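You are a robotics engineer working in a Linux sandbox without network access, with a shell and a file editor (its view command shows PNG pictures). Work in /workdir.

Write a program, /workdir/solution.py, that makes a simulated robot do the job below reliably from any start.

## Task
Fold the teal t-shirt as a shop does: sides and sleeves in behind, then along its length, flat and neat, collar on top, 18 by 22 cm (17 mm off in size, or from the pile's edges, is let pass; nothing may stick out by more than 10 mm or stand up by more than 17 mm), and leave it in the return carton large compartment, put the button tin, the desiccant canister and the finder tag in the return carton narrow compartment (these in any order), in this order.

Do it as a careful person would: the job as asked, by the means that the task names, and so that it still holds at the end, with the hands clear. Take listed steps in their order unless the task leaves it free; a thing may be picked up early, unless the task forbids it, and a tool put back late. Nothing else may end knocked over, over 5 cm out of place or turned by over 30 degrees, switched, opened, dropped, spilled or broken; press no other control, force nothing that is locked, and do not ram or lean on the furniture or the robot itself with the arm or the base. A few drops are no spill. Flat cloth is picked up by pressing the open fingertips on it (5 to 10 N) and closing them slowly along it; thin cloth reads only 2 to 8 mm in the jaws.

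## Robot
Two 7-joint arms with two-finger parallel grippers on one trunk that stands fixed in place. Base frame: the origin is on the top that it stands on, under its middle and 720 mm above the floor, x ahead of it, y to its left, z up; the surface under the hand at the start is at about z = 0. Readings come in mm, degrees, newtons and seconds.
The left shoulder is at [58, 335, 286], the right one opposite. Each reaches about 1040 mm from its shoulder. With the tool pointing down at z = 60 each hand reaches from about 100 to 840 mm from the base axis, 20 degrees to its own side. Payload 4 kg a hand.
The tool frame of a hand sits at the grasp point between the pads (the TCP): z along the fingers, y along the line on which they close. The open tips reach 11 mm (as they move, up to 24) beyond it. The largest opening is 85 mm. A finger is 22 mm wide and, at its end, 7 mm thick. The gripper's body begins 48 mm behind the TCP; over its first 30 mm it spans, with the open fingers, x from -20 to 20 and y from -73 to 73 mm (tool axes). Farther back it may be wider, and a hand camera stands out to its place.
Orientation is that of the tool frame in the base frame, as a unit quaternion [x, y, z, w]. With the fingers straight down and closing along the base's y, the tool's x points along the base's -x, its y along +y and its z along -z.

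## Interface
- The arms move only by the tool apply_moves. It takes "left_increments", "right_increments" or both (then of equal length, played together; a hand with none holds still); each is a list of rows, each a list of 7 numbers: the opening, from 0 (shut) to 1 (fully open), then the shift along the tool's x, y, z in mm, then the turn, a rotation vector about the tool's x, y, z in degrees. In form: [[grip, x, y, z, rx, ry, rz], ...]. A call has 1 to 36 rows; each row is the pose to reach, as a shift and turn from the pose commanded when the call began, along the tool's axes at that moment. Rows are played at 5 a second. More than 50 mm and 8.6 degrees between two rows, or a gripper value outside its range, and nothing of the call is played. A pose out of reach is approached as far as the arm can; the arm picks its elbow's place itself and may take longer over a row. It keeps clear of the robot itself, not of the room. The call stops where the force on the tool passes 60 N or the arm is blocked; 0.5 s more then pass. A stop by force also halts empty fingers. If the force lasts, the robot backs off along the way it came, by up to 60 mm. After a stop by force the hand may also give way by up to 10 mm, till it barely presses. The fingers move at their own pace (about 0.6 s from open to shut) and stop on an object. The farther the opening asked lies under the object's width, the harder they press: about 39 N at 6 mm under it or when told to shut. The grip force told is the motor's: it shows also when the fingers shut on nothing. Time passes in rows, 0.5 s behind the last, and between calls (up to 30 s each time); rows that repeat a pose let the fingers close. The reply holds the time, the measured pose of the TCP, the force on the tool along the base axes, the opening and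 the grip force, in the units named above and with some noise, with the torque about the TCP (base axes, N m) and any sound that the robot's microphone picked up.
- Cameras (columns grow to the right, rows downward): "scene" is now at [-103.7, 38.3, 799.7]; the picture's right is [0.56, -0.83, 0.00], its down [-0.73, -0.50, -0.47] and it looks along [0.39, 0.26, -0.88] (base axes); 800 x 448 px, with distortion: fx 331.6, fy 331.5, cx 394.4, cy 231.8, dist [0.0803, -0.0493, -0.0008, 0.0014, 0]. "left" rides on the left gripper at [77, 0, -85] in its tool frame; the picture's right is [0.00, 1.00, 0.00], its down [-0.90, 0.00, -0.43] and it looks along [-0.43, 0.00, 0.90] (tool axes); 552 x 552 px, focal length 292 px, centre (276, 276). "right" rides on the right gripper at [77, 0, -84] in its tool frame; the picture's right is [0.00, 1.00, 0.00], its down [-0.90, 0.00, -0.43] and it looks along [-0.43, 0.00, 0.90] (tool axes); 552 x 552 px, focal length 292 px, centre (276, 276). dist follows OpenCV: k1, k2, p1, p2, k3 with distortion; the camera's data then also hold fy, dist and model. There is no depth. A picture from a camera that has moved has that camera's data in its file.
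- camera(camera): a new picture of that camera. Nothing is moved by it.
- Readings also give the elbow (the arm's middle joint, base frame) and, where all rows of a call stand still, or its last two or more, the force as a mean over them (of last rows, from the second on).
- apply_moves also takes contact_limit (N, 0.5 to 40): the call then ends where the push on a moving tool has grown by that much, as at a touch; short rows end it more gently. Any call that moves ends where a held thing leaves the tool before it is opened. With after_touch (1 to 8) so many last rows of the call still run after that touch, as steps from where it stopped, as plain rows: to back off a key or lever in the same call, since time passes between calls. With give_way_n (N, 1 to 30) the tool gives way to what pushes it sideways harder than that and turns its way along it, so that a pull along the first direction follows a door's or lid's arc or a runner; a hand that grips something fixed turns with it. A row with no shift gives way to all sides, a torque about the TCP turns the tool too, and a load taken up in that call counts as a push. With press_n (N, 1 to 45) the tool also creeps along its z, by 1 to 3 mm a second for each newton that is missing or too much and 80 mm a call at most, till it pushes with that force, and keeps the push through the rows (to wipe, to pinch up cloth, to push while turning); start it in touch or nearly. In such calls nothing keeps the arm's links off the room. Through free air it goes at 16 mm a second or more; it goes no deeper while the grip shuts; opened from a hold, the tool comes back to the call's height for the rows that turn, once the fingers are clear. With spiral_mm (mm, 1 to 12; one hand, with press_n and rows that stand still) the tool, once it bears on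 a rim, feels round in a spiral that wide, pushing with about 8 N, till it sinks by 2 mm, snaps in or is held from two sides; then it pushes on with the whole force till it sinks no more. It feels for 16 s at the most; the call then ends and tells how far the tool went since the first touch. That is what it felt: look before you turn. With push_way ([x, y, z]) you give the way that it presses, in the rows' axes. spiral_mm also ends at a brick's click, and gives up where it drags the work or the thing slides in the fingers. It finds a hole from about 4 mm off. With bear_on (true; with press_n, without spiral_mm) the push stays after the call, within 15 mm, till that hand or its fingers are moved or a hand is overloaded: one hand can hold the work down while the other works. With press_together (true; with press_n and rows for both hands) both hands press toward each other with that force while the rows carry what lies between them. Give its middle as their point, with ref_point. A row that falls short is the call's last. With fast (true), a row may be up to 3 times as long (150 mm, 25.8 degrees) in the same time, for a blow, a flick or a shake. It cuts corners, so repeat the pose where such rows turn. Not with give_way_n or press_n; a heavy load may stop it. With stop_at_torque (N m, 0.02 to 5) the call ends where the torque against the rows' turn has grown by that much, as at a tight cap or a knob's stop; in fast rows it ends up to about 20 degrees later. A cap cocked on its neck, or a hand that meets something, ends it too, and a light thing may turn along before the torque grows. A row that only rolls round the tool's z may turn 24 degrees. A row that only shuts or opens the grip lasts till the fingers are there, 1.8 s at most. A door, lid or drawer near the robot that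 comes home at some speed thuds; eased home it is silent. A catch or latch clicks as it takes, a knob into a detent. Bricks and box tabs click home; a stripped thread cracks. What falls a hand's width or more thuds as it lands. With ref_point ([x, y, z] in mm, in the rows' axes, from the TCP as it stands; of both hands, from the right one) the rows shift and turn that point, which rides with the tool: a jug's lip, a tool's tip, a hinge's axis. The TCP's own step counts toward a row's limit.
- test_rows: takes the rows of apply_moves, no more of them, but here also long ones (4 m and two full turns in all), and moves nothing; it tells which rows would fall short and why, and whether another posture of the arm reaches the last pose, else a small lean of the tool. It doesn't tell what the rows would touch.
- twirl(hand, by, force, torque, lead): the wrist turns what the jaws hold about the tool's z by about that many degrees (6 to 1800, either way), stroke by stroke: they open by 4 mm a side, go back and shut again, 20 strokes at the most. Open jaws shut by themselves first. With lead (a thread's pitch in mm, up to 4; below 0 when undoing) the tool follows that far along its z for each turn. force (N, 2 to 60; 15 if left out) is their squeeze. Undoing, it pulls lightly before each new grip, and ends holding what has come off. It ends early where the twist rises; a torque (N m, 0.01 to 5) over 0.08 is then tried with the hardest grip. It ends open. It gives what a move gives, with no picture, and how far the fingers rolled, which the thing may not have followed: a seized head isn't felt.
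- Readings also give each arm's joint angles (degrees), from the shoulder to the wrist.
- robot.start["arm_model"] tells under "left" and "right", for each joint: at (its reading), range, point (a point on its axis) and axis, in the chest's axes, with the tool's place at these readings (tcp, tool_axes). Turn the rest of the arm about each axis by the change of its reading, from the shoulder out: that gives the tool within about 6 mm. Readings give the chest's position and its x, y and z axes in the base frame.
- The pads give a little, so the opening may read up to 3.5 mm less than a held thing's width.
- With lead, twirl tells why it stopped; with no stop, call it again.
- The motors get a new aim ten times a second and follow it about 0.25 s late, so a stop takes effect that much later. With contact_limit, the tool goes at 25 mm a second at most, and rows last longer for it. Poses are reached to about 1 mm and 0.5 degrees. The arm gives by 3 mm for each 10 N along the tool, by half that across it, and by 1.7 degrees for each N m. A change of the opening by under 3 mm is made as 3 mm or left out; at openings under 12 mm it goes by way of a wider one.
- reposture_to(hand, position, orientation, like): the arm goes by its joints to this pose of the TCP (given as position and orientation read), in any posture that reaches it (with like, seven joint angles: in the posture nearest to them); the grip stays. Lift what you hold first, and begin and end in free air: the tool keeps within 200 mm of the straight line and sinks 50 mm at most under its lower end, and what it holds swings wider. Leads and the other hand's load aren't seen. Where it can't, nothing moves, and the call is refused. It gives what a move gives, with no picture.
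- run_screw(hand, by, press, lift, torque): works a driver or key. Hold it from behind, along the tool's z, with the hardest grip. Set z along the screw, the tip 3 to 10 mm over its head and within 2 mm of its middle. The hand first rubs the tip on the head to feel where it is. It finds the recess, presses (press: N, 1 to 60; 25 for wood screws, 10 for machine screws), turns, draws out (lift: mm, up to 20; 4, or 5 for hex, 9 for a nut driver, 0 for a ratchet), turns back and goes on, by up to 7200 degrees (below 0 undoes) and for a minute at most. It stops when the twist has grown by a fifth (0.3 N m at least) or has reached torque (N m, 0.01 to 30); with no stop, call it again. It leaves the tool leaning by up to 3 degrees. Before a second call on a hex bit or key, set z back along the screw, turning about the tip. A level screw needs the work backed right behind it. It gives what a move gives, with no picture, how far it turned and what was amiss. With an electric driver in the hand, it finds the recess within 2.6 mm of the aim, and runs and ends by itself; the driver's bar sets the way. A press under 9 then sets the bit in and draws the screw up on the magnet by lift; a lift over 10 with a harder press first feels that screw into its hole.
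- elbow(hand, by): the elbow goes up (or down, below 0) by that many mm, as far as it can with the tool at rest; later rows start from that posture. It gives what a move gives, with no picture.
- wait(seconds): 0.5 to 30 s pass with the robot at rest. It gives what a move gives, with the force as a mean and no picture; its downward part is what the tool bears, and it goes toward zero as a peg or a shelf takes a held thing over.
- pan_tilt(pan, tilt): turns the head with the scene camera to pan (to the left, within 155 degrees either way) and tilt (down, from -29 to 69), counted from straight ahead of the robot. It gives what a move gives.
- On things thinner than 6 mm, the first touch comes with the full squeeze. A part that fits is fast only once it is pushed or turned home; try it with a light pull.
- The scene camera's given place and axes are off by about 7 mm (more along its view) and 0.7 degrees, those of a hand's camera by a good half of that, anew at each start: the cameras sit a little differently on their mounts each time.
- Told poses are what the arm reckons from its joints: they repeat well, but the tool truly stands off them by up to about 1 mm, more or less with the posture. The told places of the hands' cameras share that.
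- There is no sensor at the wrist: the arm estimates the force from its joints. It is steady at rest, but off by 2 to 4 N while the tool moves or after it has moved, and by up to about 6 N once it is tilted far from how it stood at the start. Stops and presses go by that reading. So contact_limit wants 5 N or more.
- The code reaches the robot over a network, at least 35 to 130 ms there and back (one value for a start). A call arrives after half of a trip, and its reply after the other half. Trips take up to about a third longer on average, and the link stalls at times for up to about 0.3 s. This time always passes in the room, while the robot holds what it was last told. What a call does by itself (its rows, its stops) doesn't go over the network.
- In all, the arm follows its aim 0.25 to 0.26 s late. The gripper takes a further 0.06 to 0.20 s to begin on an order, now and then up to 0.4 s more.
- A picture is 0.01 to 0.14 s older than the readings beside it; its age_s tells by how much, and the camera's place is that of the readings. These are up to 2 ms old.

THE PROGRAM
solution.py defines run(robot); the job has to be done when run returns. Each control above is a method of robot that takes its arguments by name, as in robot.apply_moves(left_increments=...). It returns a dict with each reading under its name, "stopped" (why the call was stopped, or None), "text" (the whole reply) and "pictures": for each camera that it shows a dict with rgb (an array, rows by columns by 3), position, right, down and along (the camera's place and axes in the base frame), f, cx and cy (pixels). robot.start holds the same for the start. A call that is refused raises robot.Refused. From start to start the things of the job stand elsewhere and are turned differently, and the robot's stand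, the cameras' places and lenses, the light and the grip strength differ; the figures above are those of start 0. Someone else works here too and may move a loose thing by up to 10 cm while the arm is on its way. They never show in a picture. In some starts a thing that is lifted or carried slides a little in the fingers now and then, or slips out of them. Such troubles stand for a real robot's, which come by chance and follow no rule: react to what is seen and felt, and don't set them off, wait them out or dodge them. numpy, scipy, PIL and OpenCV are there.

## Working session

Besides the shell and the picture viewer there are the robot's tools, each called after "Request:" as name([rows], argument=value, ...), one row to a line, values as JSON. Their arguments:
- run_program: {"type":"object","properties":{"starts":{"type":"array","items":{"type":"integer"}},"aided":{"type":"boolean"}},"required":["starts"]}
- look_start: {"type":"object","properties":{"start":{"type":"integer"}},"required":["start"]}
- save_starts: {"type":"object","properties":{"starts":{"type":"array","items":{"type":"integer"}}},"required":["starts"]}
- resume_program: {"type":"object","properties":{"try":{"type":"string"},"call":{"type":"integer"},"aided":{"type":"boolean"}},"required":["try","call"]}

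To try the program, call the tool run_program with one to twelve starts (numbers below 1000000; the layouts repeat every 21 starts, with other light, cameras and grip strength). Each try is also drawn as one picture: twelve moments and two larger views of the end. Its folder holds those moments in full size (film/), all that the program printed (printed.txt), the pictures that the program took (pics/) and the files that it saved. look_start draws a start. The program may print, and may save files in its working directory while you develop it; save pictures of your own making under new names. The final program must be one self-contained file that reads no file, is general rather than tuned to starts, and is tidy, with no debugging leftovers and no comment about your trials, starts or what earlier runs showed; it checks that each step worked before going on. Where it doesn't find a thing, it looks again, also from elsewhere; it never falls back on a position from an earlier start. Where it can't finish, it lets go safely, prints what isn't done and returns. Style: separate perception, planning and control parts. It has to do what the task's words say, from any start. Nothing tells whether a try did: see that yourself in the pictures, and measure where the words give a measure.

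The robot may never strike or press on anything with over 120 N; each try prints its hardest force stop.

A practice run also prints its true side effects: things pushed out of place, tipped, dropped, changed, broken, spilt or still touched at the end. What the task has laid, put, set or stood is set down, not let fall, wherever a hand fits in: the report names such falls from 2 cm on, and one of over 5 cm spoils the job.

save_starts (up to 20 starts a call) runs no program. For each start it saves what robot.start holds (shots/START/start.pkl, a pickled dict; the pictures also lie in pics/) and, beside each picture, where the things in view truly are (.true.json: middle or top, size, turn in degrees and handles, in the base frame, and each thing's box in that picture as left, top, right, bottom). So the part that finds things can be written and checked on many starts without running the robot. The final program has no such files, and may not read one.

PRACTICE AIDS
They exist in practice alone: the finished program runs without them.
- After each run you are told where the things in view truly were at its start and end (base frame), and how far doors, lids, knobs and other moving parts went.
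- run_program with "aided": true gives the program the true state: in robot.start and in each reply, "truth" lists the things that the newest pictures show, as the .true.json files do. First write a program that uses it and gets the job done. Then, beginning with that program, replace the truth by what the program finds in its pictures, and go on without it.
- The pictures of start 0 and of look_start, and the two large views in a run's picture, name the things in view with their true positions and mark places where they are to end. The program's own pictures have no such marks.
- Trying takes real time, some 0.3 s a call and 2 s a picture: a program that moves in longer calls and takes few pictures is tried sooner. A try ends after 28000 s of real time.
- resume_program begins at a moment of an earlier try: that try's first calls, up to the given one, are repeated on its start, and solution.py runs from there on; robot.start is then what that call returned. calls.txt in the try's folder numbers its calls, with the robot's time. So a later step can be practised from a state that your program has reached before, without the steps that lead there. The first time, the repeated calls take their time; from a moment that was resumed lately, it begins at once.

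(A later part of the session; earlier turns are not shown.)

```bash
cd /workdir && ls && wc -l src/*.py && cat src/a_head.py src/b_perception.py
```

```text
__pycache__
aided.py
build.sh
dev.py
geo.py
grid.py
kin.py
layouts.json
lg.sh
mock.py
mont.py
pics
prog.py
runs
seq.py
shots
show.py
solution.py
src
st.py
start0
t1.py
t2.py
truthlib.py
tv.py
view
x1.py
   81 src/a_head.py
  232 src/b_perception.py
  230 src/c_planning.py
   92 src/d_control.py
  385 src/e_job.py
   39 src/z_dev.py
 1059 total
"""Folds a teal t-shirt, lays it in the return carton and puts three small things beside it.

Lengths are in mm and angles in degrees. The work frame has its origin under the robot, u along
the wall behind the counter, v away from that wall and z up.
"""
from collections import namedtuple

import cv2
import numpy as np
from scipy import ndimage, optimize
from scipy.spatial.transform import Rotation

LEFT, RIGHT = "left", "right"
SIDE = {LEFT: 1, RIGHT: -1}

# Half of the flat shirt's outline, from the middle of the hem; the collar lies toward -y.
HEM_CORNER, ARMPIT, CUFF_FOOT, CUFF = (160, 0), (160, -255), (200, -255), (244, -340)
SHOULDER, COLLAR = (130, -390), (50, -428)
PILE_SIZE = np.array([180.0, 220.0])

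CARTON_SIZE, CARTON_HEIGHT, CARTON_FLOOR = np.array([226.0, 330.0]), 36.0, 4.0
DIVIDER, LARGE_MIDDLE, NARROW_MIDDLE = 102.0, -30.5, 133.0  # along the carton, from its middle
LARGE_SIZE, NARROW_SIZE = np.array([220.0, 263.0]), np.array([220.0, 58.0])

Thing = namedtuple("Thing", "name colour length width height slot")
THINGS = (Thing("button tin", "red", 37, 37, 20, -66),
          Thing("desiccant canister", "white", 26, 26, 34, 70),
          Thing("finder tag", "orange", 50, 28, 21, 4))


class Setback(Exception):
    """A step did not work, or what it needs was not found."""


# ------------------------------------------------------------------------------------- geometry

def unit(angle):
    return np.stack([np.cos(np.radians(angle)), np.sin(np.radians(angle))], -1)


def heading(vector):
    return float(np.degrees(np.arctan2(vector[1], vector[0])))


def length(vectors):
    return np.linalg.norm(vectors, axis=-1)


def wrapped(angle, period=360):
    return (angle + period / 2) % period - period / 2


def turned(points, angle):
    x, y = unit(angle)
    return np.asarray(points, float) @ np.array([[x, y], [-y, x]])


def polyline(corners, gap=12):
    """Evenly spaced points along the lines between the corners."""
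    corners = np.asarray(corners, float)
    return np.vstack([np.linspace(a, b, int(length(b - a) / gap) + 1, endpoint=False)
                      for a, b in zip(corners, corners[1:])] + [corners[-1:]])


def rectangle(size):
    return np.array([(1, 1), (-1, 1), (-1, -1), (1, -1), (1, 1)]) * np.asarray(size) / 2


class Frame:
    """A place and a direction on the counter."""

    def __init__(self, origin, angle):
        self.origin, self.angle = np.asarray(origin, float), float(angle)

    def world(self, points):
        return self.origin + turned(points, self.angle)

    def local(self, points):
        return turned(np.asarray(points) - self.origin, -self.angle)


# ----------------------------------------------------------------------------------- perception

class Picture:
    """A camera's picture with the camera's place in the work frame.

    `error` is how far the camera sees things off at 500 mm, along its picture's right and down.
    """

    def __init__(self, data, to_work, error=(0, 0)):
        self.rgb = cv2.GaussianBlur(data["rgb"].astype(np.float32), (0, 0), 0.6)
        self.axes = to_work.apply([data["right"], data["down"], data["along"]])
        self.position = to_work.apply(data["position"]) - np.dot(error, self.axes[:2]) / 2
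        self.focal = np.array([data["f"], data.get("fy") or data["f"]])
        self.middle = np.array([data["cx"], data["cy"]]) + self.focal * error / 1000
        self.distortion = data.get("dist")

    def colours(self, points, height):
        """The colours seen at a grid of points (u, v) at that height; black where out of view."""
        rays = (np.dstack([points, np.full(points.shape[:2], height)]) - self.position) @ self.axes.T
        x, y = (rays[..., axis] / np.maximum(rays[..., 2], 1) for axis in (0, 1))
        square = x * x + y * y
        if self.distortion is not None:
            k1, k2, p1, p2, k3 = self.distortion
            radial = 1 + square * (k1 + square * (k2 + square * k3))
            x, y = (x * radial + 2 * p1 * x * y + p2 * (square + 2 * x * x),
                    y * radial + 2 * p2 * x * y + p1 * (square + 2 * y * y))
        pixels = np.where(square[..., None] < 2.5, np.dstack([x, y]) * self.focal + self.middle, -9)
        return cv2.remap(self.rgb, pixels.astype(np.float32), None, cv2.INTER_LINEAR)


class TopView:
    """A picture as seen from straight above at one height, with a cell for each mm."""

    def __init__(self, picture, height, middle, size):
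        self.corner = np.round(np.asarray(middle) - np.asarray(size) / 2)
        self.grid = np.dstack(np.meshgrid(np.arange(size[0]), np.arange(size[1]))) + self.corner
        self.red, self.green, self.blue = np.moveaxis(picture.colours(self.grid, height), -1, 0)
        self.seen = self.green > 0

    def mask(self, colour):
        red, green, blue = self.red, self.green, self.blue
        counter = np.median(green[self.seen]) if self.seen.any() else 255
        if colour == "teal":
            return ((green + blue) / 2 - red > (red + green + blue) / 15 + 4) & (green > 0.8 * blue)
        if colour == "red":
            return (red - green > 0.55 * counter) & (green - blue < 0.4 * (red - green))
        if colour == "white":
            return (blue > 1.7 * counter) & (red < 1.3 * blue)
        return (green - blue > 0.17 * (green + blue) + 2) & (red > 0.85 * green)

    def within(self, frame, size):
        return (abs(frame.local(self.grid)) < np.asarray(size) / 2).all(-1)

    def at(self, field, points):
        cells = np.moveaxis(np.asarray(points) - self.corner, -1, 0)[::-1]
        return ndimage.map_coordinates(field, cells, order=1, mode="nearest")


def patches(mask, least):
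    """The connected patches of a mask with at least that area, holes filled, largest first."""
    mask = cv2.morphologyEx(mask.astype(np.uint8), cv2.MORPH_OPEN, np.ones((3, 3), np.uint8))
    rims = cv2.findContours(mask, cv2.RETR_EXTERNAL, cv2.CHAIN_APPROX_NONE)[0]
    for rim in sorted(rims, key=cv2.contourArea, reverse=True):
        if cv2.contourArea(rim) >= least:
            yield cv2.drawContours(np.zeros_like(mask), [rim], 0, 1, cv2.FILLED) > 0, rim[:, 0]


class Outline:
    """One patch of a top view."""

    def __init__(self, view, mask, rim):
        self.view, self.mask = view, mask
        self.points, self.rim = view.grid[mask], rim + view.corner
        self.middle = self.points.mean(0)
        inside, outside = (cv2.distanceTransform(part.astype(np.uint8), cv2.DIST_L2, 5)
                           for part in (mask, ~mask))
        self.depths = inside - outside

    def depth(self, points):
        """How far the points lie inside the rim; below 0 outside."""
        return self.view.at(self.depths, points)

    def fit(self, edges, inner, angles=range(-180, 180, 6)):
        """The frame that lays `edges` on the rim with `inner` covered, and the mean miss."""
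        def misses(points):
            depth = self.depth(points)
            depth[..., len(edges):] = np.minimum(depth[..., len(edges):], 0)
            return depth

        def rough(angle):
            placed = turned(shape, angle)
            origins = self.rim[::7] - placed[0]
            cost = np.minimum(abs(misses(origins[:, None] + placed)), 30).sum(1)
            return cost.min(), *origins[cost.argmin()], angle

        shape = np.vstack([edges, inner])
        best = optimize.least_squares(lambda x: misses(Frame(x[:2], x[2]).world(shape)),
                                      min(map(rough, angles))[1:], loss="soft_l1", f_scale=3,
                                      x_scale=(1, 1, 0.3), diff_step=1e-3, max_nfev=30)
        return Frame(best.x[:2], wrapped(best.x[2])), abs(best.fun).sum() / len(edges)

    def box(self, about=0):
        """Frame and size of the smallest rectangle round the patch, its x nearest to `about`."""
        middle, _, angle = cv2.minAreaRect(self.rim.astype(np.float32))
        frame = Frame(middle, about + wrapped(angle - about, 90))
        return frame, np.ptp(frame.local(self.rim), axis=0) + 1


def find_wall(picture, angles, distances):
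    """Direction of the wall's foot and its distance to the right of the robot's middle."""
    def contrast(angle):
        feet = np.dstack(np.meshgrid(np.arange(-200, 900, 20), -distances))
        wall, counter = (picture.colours(turned(feet + (0, shift), angle), 0)[..., 1:].sum(-1)
                         for shift in (-gap, gap))
        step = np.clip(np.log((wall + 1) / (counter + 1)), -0.1, 0.8)
        return (step * (wall > 0) * (counter > 0)).sum(1)

    gap = 1.5 * (distances[1] - distances[0])
    scores = np.array([contrast(angle) for angle in angles])
    angle, distance = np.unravel_index(scores.argmax(), scores.shape)
    if scores.max() < 3:
        raise Setback("the wall behind the counter is not in view")
    return angles[angle], distances[distance]


def find_carton(picture, middle, size):
    """The carton's frame; its y points to the narrow compartment."""
    view = TopView(picture, CARTON_HEIGHT, middle, size)
    edges, inner = polyline(rectangle(CARTON_SIZE)), polyline(rectangle(CARTON_SIZE / 2), 50)
    fits = [Outline(view, *patch).fit(edges, inner, range(-90, 90, 5))
            for patch in patches(view.mask("orange"), 0.6 * CARTON_SIZE.prod())]
    fits = [(miss, frame) for frame, miss in fits if miss < 25]
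    if not fits:
        raise Setback("the return carton is not in view")
    frame = min(fits, key=lambda fit: fit[0])[1]
    across = np.dstack(np.meshgrid(np.arange(-80, 81, 8), DIVIDER + np.arange(-16, 17)))
    ridges = [abs(np.diff(view.at(view.green, frame.world(end * across)).mean(1), 2)).sum()
              for end in (1, -1)]
    return frame if ridges[0] > ridges[1] else Frame(frame.origin, wrapped(frame.angle + 180))


def find_thing(picture, thing, middle, size, carton):
    """The frame of a small thing outside the carton, its x along the thing, or None."""
    view = TopView(picture, thing.height / 2, middle, size)
    mask = view.mask(thing.colour) & ~view.within(carton, CARTON_SIZE + 8)
    if thing.colour == "white":
        for colour in ("red", "orange"):
            for patch, _ in patches(view.mask(colour), 300):
                mask &= ~patch
    elif thing.colour == "orange":
        mask &= ~view.mask("red")
    found = []
    for patch in patches(mask, 0.5 * thing.length * thing.width):
        outline = Outline(view, *patch)
        frame, extent = outline.box()
        excess = np.sort(extent) - (thing.width, thing.length)
        around = (outline.depths > -10) & (outline.depths < -4)
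        on_counter = np.mean((view.red > 1.08 * view.blue)[around]) > 0.5
        if on_counter and excess.min() > -7 and excess.max() < 0.7 * thing.height + 5:
            angle = frame.angle + 90 * (extent[1] > extent[0])
            found.append((abs(excess).sum(), Frame(frame.origin, angle)))
    return min(found, key=lambda match: match[0])[1] if found else None


class Shirt(Outline):
    """The shirt as it shows from above."""

    def __init__(self, picture, height, middle, size):
        view = TopView(picture, height, middle, size)
        patch = next(patches(view.mask("teal"), 8000), None)
        if patch is None:
            raise Setback("the t-shirt is not in view")
        super().__init__(view, *patch)
        self.shows_print = (view.mask("orange") & self.mask).sum() > 120

    def edge(self, frame, axis, sign, at, half=6):
        """How far the cloth reaches along a signed axis of the frame, in a band about `at`."""
        rim = frame.local(self.rim)
        band = rim[abs(rim[:, 1 - axis] - at) <= half, axis]
        if not len(band):
            raise Setback("the t-shirt's edge is not where it should be")
        return sign * (sign * band).max()

    def tip(self, scores):
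        """The best scored point of the rim, and the heading from there into the cloth."""
        point = self.rim[np.argmax(scores)]
        return point, heading(self.points[length(self.points - point) < 45].mean(0) - point)

    def pointedness(self):
        """For each point of the rim, the share of bare counter round it."""
        return 1 - self.view.at(cv2.GaussianBlur(self.mask.astype(np.float32), (0, 0), 18), self.rim)

    def body(self):
        """Frame of the spread shirt, whatever its sleeves do, and the mean and worst miss."""
        half = np.vstack([polyline([HEM_CORNER, (ARMPIT[0], ARMPIT[1] + 25)]),
                          polyline([(6, 0), HEM_CORNER])[:-1], polyline([SHOULDER, COLLAR])])
        edges = np.vstack([half, half * (-1, 1)])
        inner = polyline([(-130, -300), (130, -300)], 40)
        frame, miss = self.fit(edges, inner)
        return frame, miss, abs(self.depth(frame.world(edges))).max()

    def flank(self, side):
        """Frame of the shirt by one flank and its sleeve alone, and the mean miss."""
        edges = polyline([HEM_CORNER, ARMPIT, CUFF_FOOT, CUFF, SHOULDER])
        inner = polyline([(140, -70), (90, -240), (200, -310), (40, -370)], 40)
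        return self.fit(edges * (side, 1), inner * (side, 1))

    def hem_corner(self, side):
        """Frame of the shirt by one hem corner that points away from the wall, or None."""
        edges = polyline([(90, 0), HEM_CORNER, ARMPIT, (ARMPIT[0] + 15, ARMPIT[1])])
        edges = np.vstack([HEM_CORNER, edges])
        inner = polyline([(110, -60), (70, -240), (130, -330)], 40)
        frame, miss = self.fit(edges * (side, 1), inner * (side, 1), range(-42, 43, 6))
        whole = self.depth(frame.world(edges[0] * (side, 1))[None])[0] > -18
        return frame if miss < 6.5 and whole and abs(frame.angle) < 45 else None

    def is_spread(self):
        """Whether the body lies flat and both sleeves lie far enough out to be folded in."""
        frame, miss, worst = self.body()
        sleeves = [side * self.edge(frame, 0, side, -310, 25) for side in (1, -1)] if miss < 4.5 else [0]
        return worst < 15 and min(sleeves) > 174

    def raggedness(self, frame):
        """How far the cloth sticks out beyond the straight run of its four edges, at the most."""
        rim, worst = frame.local(self.rim), 0
        for axis, sign in ((0, 1), (0, -1), (1, 1), (1, -1)):
            span = 0.8 * abs(rim[:, 1 - axis]).max()
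            run = [sign * self.edge(frame, axis, sign, at) for at in np.linspace(-span, span, 15)]
            worst = max(worst, (sign * rim[:, axis]).max() - np.median(run))
        return worst
```

```bash
cd /workdir && cat src/c_planning.py src/d_control.py
```

```text
# ------------------------------------------------------------------------------------- planning
# A pose is the array (u, v, z, turn, lean u, lean v, grip): the point between the fingertips, the
# heading of the hand's camera side, the fingers' lean from straight down, and the opening (0 to 1).

JAW = 85.0
CAMERA_FROM_TIPS = np.array([77.0, 0.0, -110.0])


def pose(place, z, turn, grip=0.0, lean=(0, 0)):
    return np.array([*place, z, turn, *lean, grip], float)


def changed(base, rise=0, grip=None):
    return pose(base[:2], base[2] + rise, base[3], base[6] if grip is None else grip, base[4:6])


def orientation(turn, lean):
    lean = np.radians(lean)
    tilt = np.stack([lean[..., 1], -lean[..., 0], 0 * lean[..., 0]], -1)
    return Rotation.from_rotvec(tilt) * Rotation.from_euler("xz", [180, turn], degrees=True)


def tip_reach(grip):
    """How far the fingertips reach beyond the tool's centre point."""
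    return np.interp(grip, [0.25, 0.5, 0.75, 1.0], [24.7, 22.6, 18.8, 12.3])


def view_pose(place, height, turn):
    """The pose that has the hand's camera above a place, looking nearly straight down."""
    lean = 10 * unit(turn)
    tips = np.array([*place, height]) - orientation(turn, lean).apply(CAMERA_FROM_TIPS)
    return pose(tips[:2], tips[2], turn, 0, lean)


def in_rows(start, waypoints, step):
    """Cuts the ways of the hands, played together, into rows that the robot accepts."""
    rows = []
    for end in waypoints:
        change = end - start
        travel = length(change[:, :3]) + 0.45 * length(change[:, 4:6]) + 27 * abs(change[:, 6])
        count = max(travel.max() / step, length(change[:, 3:6]).max() / 8, 1)
        rows.extend(np.linspace(start, end, int(np.ceil(count - 1e-6)) + 1)[1:])
        start = end
    return rows


class Reach:
    """Leans a hand just enough to keep its arm within its limits and clear of the room."""

    LEANS = np.array([(u, v) for u in range(-75, 76, 3) for v in range(-75, 76, 3)], float)
    HULL = np.array([(x, y, -72) for x in (-20, 20) for y in (-70, 70)]
                    + [(x, y, -134) for x in (-42, 42) for y in (-62, 62)]
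                    + [(98, y, -109) for y in (-20, 20)]
                    + [(x, y, -194) for x in (-45, 85) for y in (-48, 48)], float)

    def __init__(self, start, to_work, wall):
        self.wall, self.shoulders = wall, {}
        for hand in SIDE:
            model = start["arm_model"][hand]
            shoulder, elbow, wrist = np.array(model["point"])[1::2]
            self.shoulders[hand] = to_work.apply(shoulder + start["chest position"])
            self.links = length([elbow - shoulder, wrist - elbow, model["tcp"] - wrist]) + (0, 0, 24)

    def bearing(self, hand, place):
        return heading(np.asarray(place[:2]) - self.shoulders[hand][:2])

    def turn_for(self, hand, place, axis, liked):
        """The turn along an axis, either way, that the wrist allows and that is nearest `liked`."""
        bearing = self.bearing(hand, place)
        turns = [axis + 180 * k for k in range(-3, 4) if abs(axis + 180 * k - bearing) < 150]
        return min(turns, key=lambda turn: abs(turn - liked))

    def strain(self, hand, tips, turn, leans):
        """By how much the arm would break its limits, for each of the leans."""
        upper, fore, palm = self.links
        axes = orientation(turn, leans).as_matrix()
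        fingers, shoulder = axes[..., 2], self.shoulders[hand]
        wrist = tips - palm * fingers
        span, radius = length(wrist - shoulder), length((wrist - shoulder)[:, :2])
        outward = (wrist - shoulder)[:, :2] / radius[:, None]
        rise = (np.arctan2(wrist[:, 2] - shoulder[2], radius)
                + np.arccos(np.clip((upper ** 2 + span ** 2 - fore ** 2) / (2 * upper * span), -1, 1)))
        elbow = shoulder + upper * np.c_[np.cos(rise)[:, None] * outward, np.sin(rise)]
        forearm = (wrist - elbow) / length(wrist - elbow)[:, None]
        bend = np.degrees(np.arccos(np.clip((forearm * fingers).sum(1), -1, 1)))
        hull = tips + np.einsum("nij,kj->kni", axes, self.HULL)
        faults = [272 - span, span - 712, 150 - radius, 3 * (bend - 108), 85 - wrist[:, 2],
                  self.wall + 95 - wrist[:, 1], self.wall + 100 - elbow[:, 1],
                  shoulder[0] - 100 - elbow[:, 0] if hand == RIGHT else 0 * span,
                  100 - length(wrist[:, :2]), 80 - length((elbow + wrist)[:, :2] / 2),
                  *(self.wall + 12 - hull[..., 1]), *(12 - hull[..., 2]), *(62 - length(hull[..., :2])),
                  *np.minimum(350 - hull[..., 2], 65 - length(hull[..., :2] - self.shoulders[LEFT][:2]))]
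        if hand == RIGHT and tips[1] < self.wall + 218:
            # With a straight wrist the elbow can swing out, and here the wall is next to it.
            slant = [np.degrees(np.arctan2((way[:, :2] * outward).sum(1), -way[:, 2]))
                     for way in (forearm, fingers)]
            faults.append(3 * (18 - slant[0] + slant[1]))
        return np.clip(faults, 0, None).sum(0)

    def settled(self, hand, wanted, slack=0):
        """The wanted pose, with the nearest lean at which the arm can take it."""
        if self.strain(hand, wanted[:3], wanted[3], wanted[None, 4:6])[0] <= slack:
            return wanted
        cost = 5 * self.strain(hand, wanted[:3], wanted[3], self.LEANS) + length(self.LEANS - wanted[4:6])
        return pose(wanted[:2], wanted[2], wanted[3], wanted[6], self.LEANS[cost.argmin()])

    def rows(self, poses, ways, step):
        """Rows (row, hand, pose) that lead from the present poses along the ways."""
        def settled(steps, slack):
            return [np.array([self.settled(hand, each, slack) for hand, each in zip(ways, both)])
                    for both in steps]

        start = np.array([poses[hand] for hand in ways])
        rows = in_rows(start, settled(zip(*ways.values()), 3), step)
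        return in_rows(start, settled(rows, 15), step + 1)


Pinch = namedtuple("Pinch", "above down close")


def plan_pinch(reach, hand, spot, turn, grip, inward=None, z=0, lean=(0, 0), strokes=4):
    """Fingers that come down on the cloth and close on a spot.

    With `inward`, the heading from the cloth's edge into it, the inner finger stays on the spot
    while the outer one sweeps the edge up against it.
    """
    def touching(opening):
        x, y, _ = orientation(turn, lean).as_matrix().T
        pad = 0 if inward is None else np.sign(y[:2] @ unit(inward))
        half = opening * JAW / 2
        outer_raised = np.clip(-pad * half * y[2], 0, 2)
        return pose(spot - pad * half * y[:2], z + 11 * abs(x[2]) + half * abs(y[2]) - outer_raised,
                    turn, opening, lean)

    for opening in (0, grip):
        lean = reach.settled(hand, touching(opening))[4:6]
    down = touching(grip)
    return Pinch(changed(down, 120), [changed(down, 50), changed(down, 9), down],
                 [touching(opening) for opening in np.linspace(grip, 0, strokes + 1)[1:]])


def choose_tip(shirt, reach, avoid):
    """The tip that stands out best, handy for the right arm and away from the places to avoid."""
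    scores = (length(shirt.rim - shirt.middle) + 400 * shirt.pointedness()
              - 0.15 * length(shirt.rim - reach.shoulders[RIGHT][:2]))
    for place in avoid:
        scores -= 300 * (length(shirt.rim - place) < 100)
    return shirt.tip(scores)


def plan_side_lay(mat, holds, turns, way):
    """Lays a shirt that hangs by one side across the mat, moving along u (way: 1 or -1).

    `holds` gives for each hand how far it holds from the shirt's middle line and from the hem.
    """
    def at(hand, along, spare, lean=0):
        out, y = holds[hand]
        u, v = mat.world((way * along, y - 5))
        return pose((max(u, 125) if hand == LEFT else u, v), out - along + spare, turns[hand],
                    lean=(-way * lean, 0))

    return {hand: [at(hand, -270, 30), at(hand, -270, -10), at(hand, -190, 45), at(hand, -110, 30),
                   at(hand, -20, 15), at(hand, 110, 3), at(hand, holds[hand][0] - 15, -3, 10)]
            for hand in SIDE}


def plan_hem_lay(mat):
    """Hangs the shirt by its hem before the wall, then draws it out flat over the mat."""
    def way(points):
        return {hand: [pose(mat.world((side * 145, y)), z, 0, lean=(0, -lean)) for y, z, lean in points]
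                for hand, side in SIDE.items()}

    return (way([(-175, 225, 10)] + 3 * [(-450, 450, 35)]),
            way([(-425, 409, 33), (-44, 25, 5), (-17, 5, 0)]))


def plan_fold(frame, start, end, turn, rise, landing, lean, final_lean):
    """An arc that turns the cloth over, from one point of the frame to another."""
    start, end, lean, final_lean = (np.asarray(x, float) for x in (start, end, lean, final_lean))
    radius = length(end - start) / 2
    return [pose(frame.world(start + (end - start) * (1 - np.cos(np.pi * part)) / 2),
                 rise * radius * np.sin(np.pi * part) + landing * part + 2, turn + frame.angle,
                 lean=turned(lean + (final_lean - lean) * part, frame.angle))
            for part in (0.12, 0.27, 0.42, 0.57, 0.72, 0.87, 1)]


def plan_pile_way(frame, points):
    """The way of two hands that hold the pile side by side, by (y, z) in a frame."""
    return {hand: [pose(frame.world((side * 56, y)), z, frame.angle,
                        lean=turned((2 - 10 * side, 0), frame.angle)) for y, z in points]
            for hand, side in SIDE.items()}


def plan_pats(frame, size):
    """Presses the folded end and the middle of the pile flat with both fingertips."""
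    way = []
    for x, y in [(46, -0.42), (-46, -0.42), (-46, -0.26), (46, -0.26), (46, -0.05), (-46, -0.05),
                 (-46, 0.15), (46, 0.15)]:
        down = pose(frame.world((x, y * size[1])), CARTON_FLOOR + 8, frame.angle - 90, 0.5)
        way += [changed(down, 42), down, down, changed(down, 38)]
    return way


def plan_grasp(reach, thing, frame, obstacles):
    """The left hand's pose round a small thing, with the most room for its fingers."""
    round_thing = thing.length == thing.width
    options = []
    for across in range(0, 180, 15) if round_thing else (0, 90):
        width = thing.length if across == 0 else thing.width
        turn = reach.turn_for(LEFT, frame.origin, frame.angle + across + 90, -45)
        for play in (22, 16, 10):
            grip = (width + play) / JAW
            grasp = reach.settled(LEFT, pose(frame.origin, 0.3 * thing.height + 2, turn, grip))
            x, y = abs(Frame(frame.origin, turn).local(obstacles)).T
            room = length(np.clip(np.c_[x - 11, y - (width + play) / 2 - 11], 0, None)).min()
            cost = (6 * max(0, 7 - room) - play + 3 * abs(grasp[4:6] @ unit(turn + 90))
                    + abs(turn + 45) / 60 + 22 * (across != 0 and not round_thing))
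            options.append((cost, grasp))
    return min(options, key=lambda option: option[0])[1]


def plan_setting(reach, thing, frame, grasp, carton):
    """The pose that stands a grasped thing upright in its slot of the narrow compartment."""
    along = frame.angle if thing.length > thing.width else grasp[3] + 90
    slot = carton.world((thing.slot, NARROW_MIDDLE))
    turn = reach.turn_for(LEFT, slot, grasp[3] + carton.angle - along, grasp[3])
    lean = turned(grasp[4:6], turn - grasp[3])
    return pose(slot + 0.25 * lean, grasp[2] + CARTON_FLOOR, turn, 0, lean)


# -------------------------------------------------------------------------------------- control

class Arms:
    """Moves the hands through poses of the work frame and takes pictures."""

    def __init__(self, robot, to_work, reach):
        self.robot, self.to_work, self.reach = robot, to_work, reach
        self.reply, self.camera_error, self.poses = robot.start, np.zeros(2), {}
        for hand, side in SIDE.items():
            bearing = reach.bearing(hand, to_work.apply(self.reply[hand + "_position"]))
            self.poses[hand] = self.measured(hand, bearing - side * self.reply[hand + "_joint angles"][6],
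                                             min(self.width(hand) / JAW, 1))

    def width(self, hand):
        return self.reply[hand + "_width"]

    def measured(self, hand, near_turn, grip):
        rotation = self.to_work * Rotation.from_quat(self.reply[hand + "_orientation"])
        fingers = rotation.apply([0, 0, 1])
        lean = unit(heading(fingers)) * np.degrees(np.arccos(np.clip(-fingers[2], -1, 1)))
        turn = (orientation(0, lean).inv() * rotation).as_rotvec(degrees=True)[2]
        tips = self.to_work.apply(self.reply[hand + "_position"]) + tip_reach(grip) * fingers
        return pose(tips[:2], tips[2], near_turn + wrapped(-turn - near_turn), grip, lean)

    def increments(self, hand, rows):
        def tool(each):
            rotation = orientation(each[3], each[4:6])
            return each[:3] - rotation.apply([0, 0, tip_reach(each[6])]), rotation

        origin, rotation = tool(self.poses[hand])
        back = rotation.inv()
        return [np.r_[np.clip(row[6], 0, 1), back.apply(place - origin),
                      (back * turn).as_rotvec(degrees=True)].tolist()
                for row, (place, turn) in zip(rows, map(tool, rows))]

    def move(self, step=45, contact_limit=None, **ways):
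        """Leads the hands along their ways; tells whether a touch ended the move."""
        rows = np.array(self.reach.rows(self.poses, ways, step))
        options = {"contact_limit": contact_limit} if contact_limit else {}
        for first in range(0, len(rows), 36):
            part = dict(zip(ways, rows[first:first + 36].swapaxes(0, 1)))
            self.reply = self.robot.apply_moves(
                **{hand + "_increments": self.increments(hand, part[hand]) for hand in ways}, **options)
            stopped = self.reply["stopped"]
            for hand in ways:
                aim = part[hand][-1]
                now = self.measured(hand, aim[3], aim[6])
                short = length(now[:3] - aim[:3]) > 12 or length(now[3:6] - aim[3:6]) > 4
                self.poses[hand] = now if stopped or short else aim
            if stopped and not contact_limit:
                raise Setback(stopped)
            if stopped:
                return True
        for hand in ways:
            if self.to_work.apply(self.reply[hand + "_elbow"])[1] < self.reach.wall + 105:
                self.reply = self.robot.elbow(hand=hand, by=30)
        return False

    def holds_cloth(self, hand):
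        return self.poses[hand][6] == 0 and self.width(hand) > 0.4

    def check_hold(self, *hands):
        for hand in hands:
            if not self.holds_cloth(hand):
                raise Setback(f"the {hand} hand has no hold of the t-shirt")

    def pinch(self, **pinches):
        self.move(**{hand: [changed(self.poses[hand], max(0, 110 - self.poses[hand][2])), pinch.above]
                     for hand, pinch in pinches.items()})
        self.move(**{hand: pinch.down for hand, pinch in pinches.items()})
        self.move(**{hand: pinch.close for hand, pinch in pinches.items()})
        self.check_hold(*pinches)

    def draw(self, step=42, **ways):
        """Moves the hands with the cloth, and checks that they still have it."""
        holding = [hand for hand in ways if self.holds_cloth(hand)]
        self.move(step, **ways)
        self.check_hold(*holding)

    def release(self, *hands, grip=0.4):
        self.move(**{hand: [changed(self.poses[hand], rise, opening) for rise, opening
                            in ((1, grip / 2), (3, grip), (5, grip), (95, grip))] for hand in hands})

    def picture(self, camera):
        data = self.robot.camera(camera=camera)["pictures"][camera]
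        return Picture(data, self.to_work, self.camera_error * (camera == LEFT))

    def aim_head(self, direction, tilt):
        pan = heading(self.to_work.inv().apply([*unit(direction), 0]))
        self.reply = self.robot.pan_tilt(pan=pan, tilt=tilt)
```

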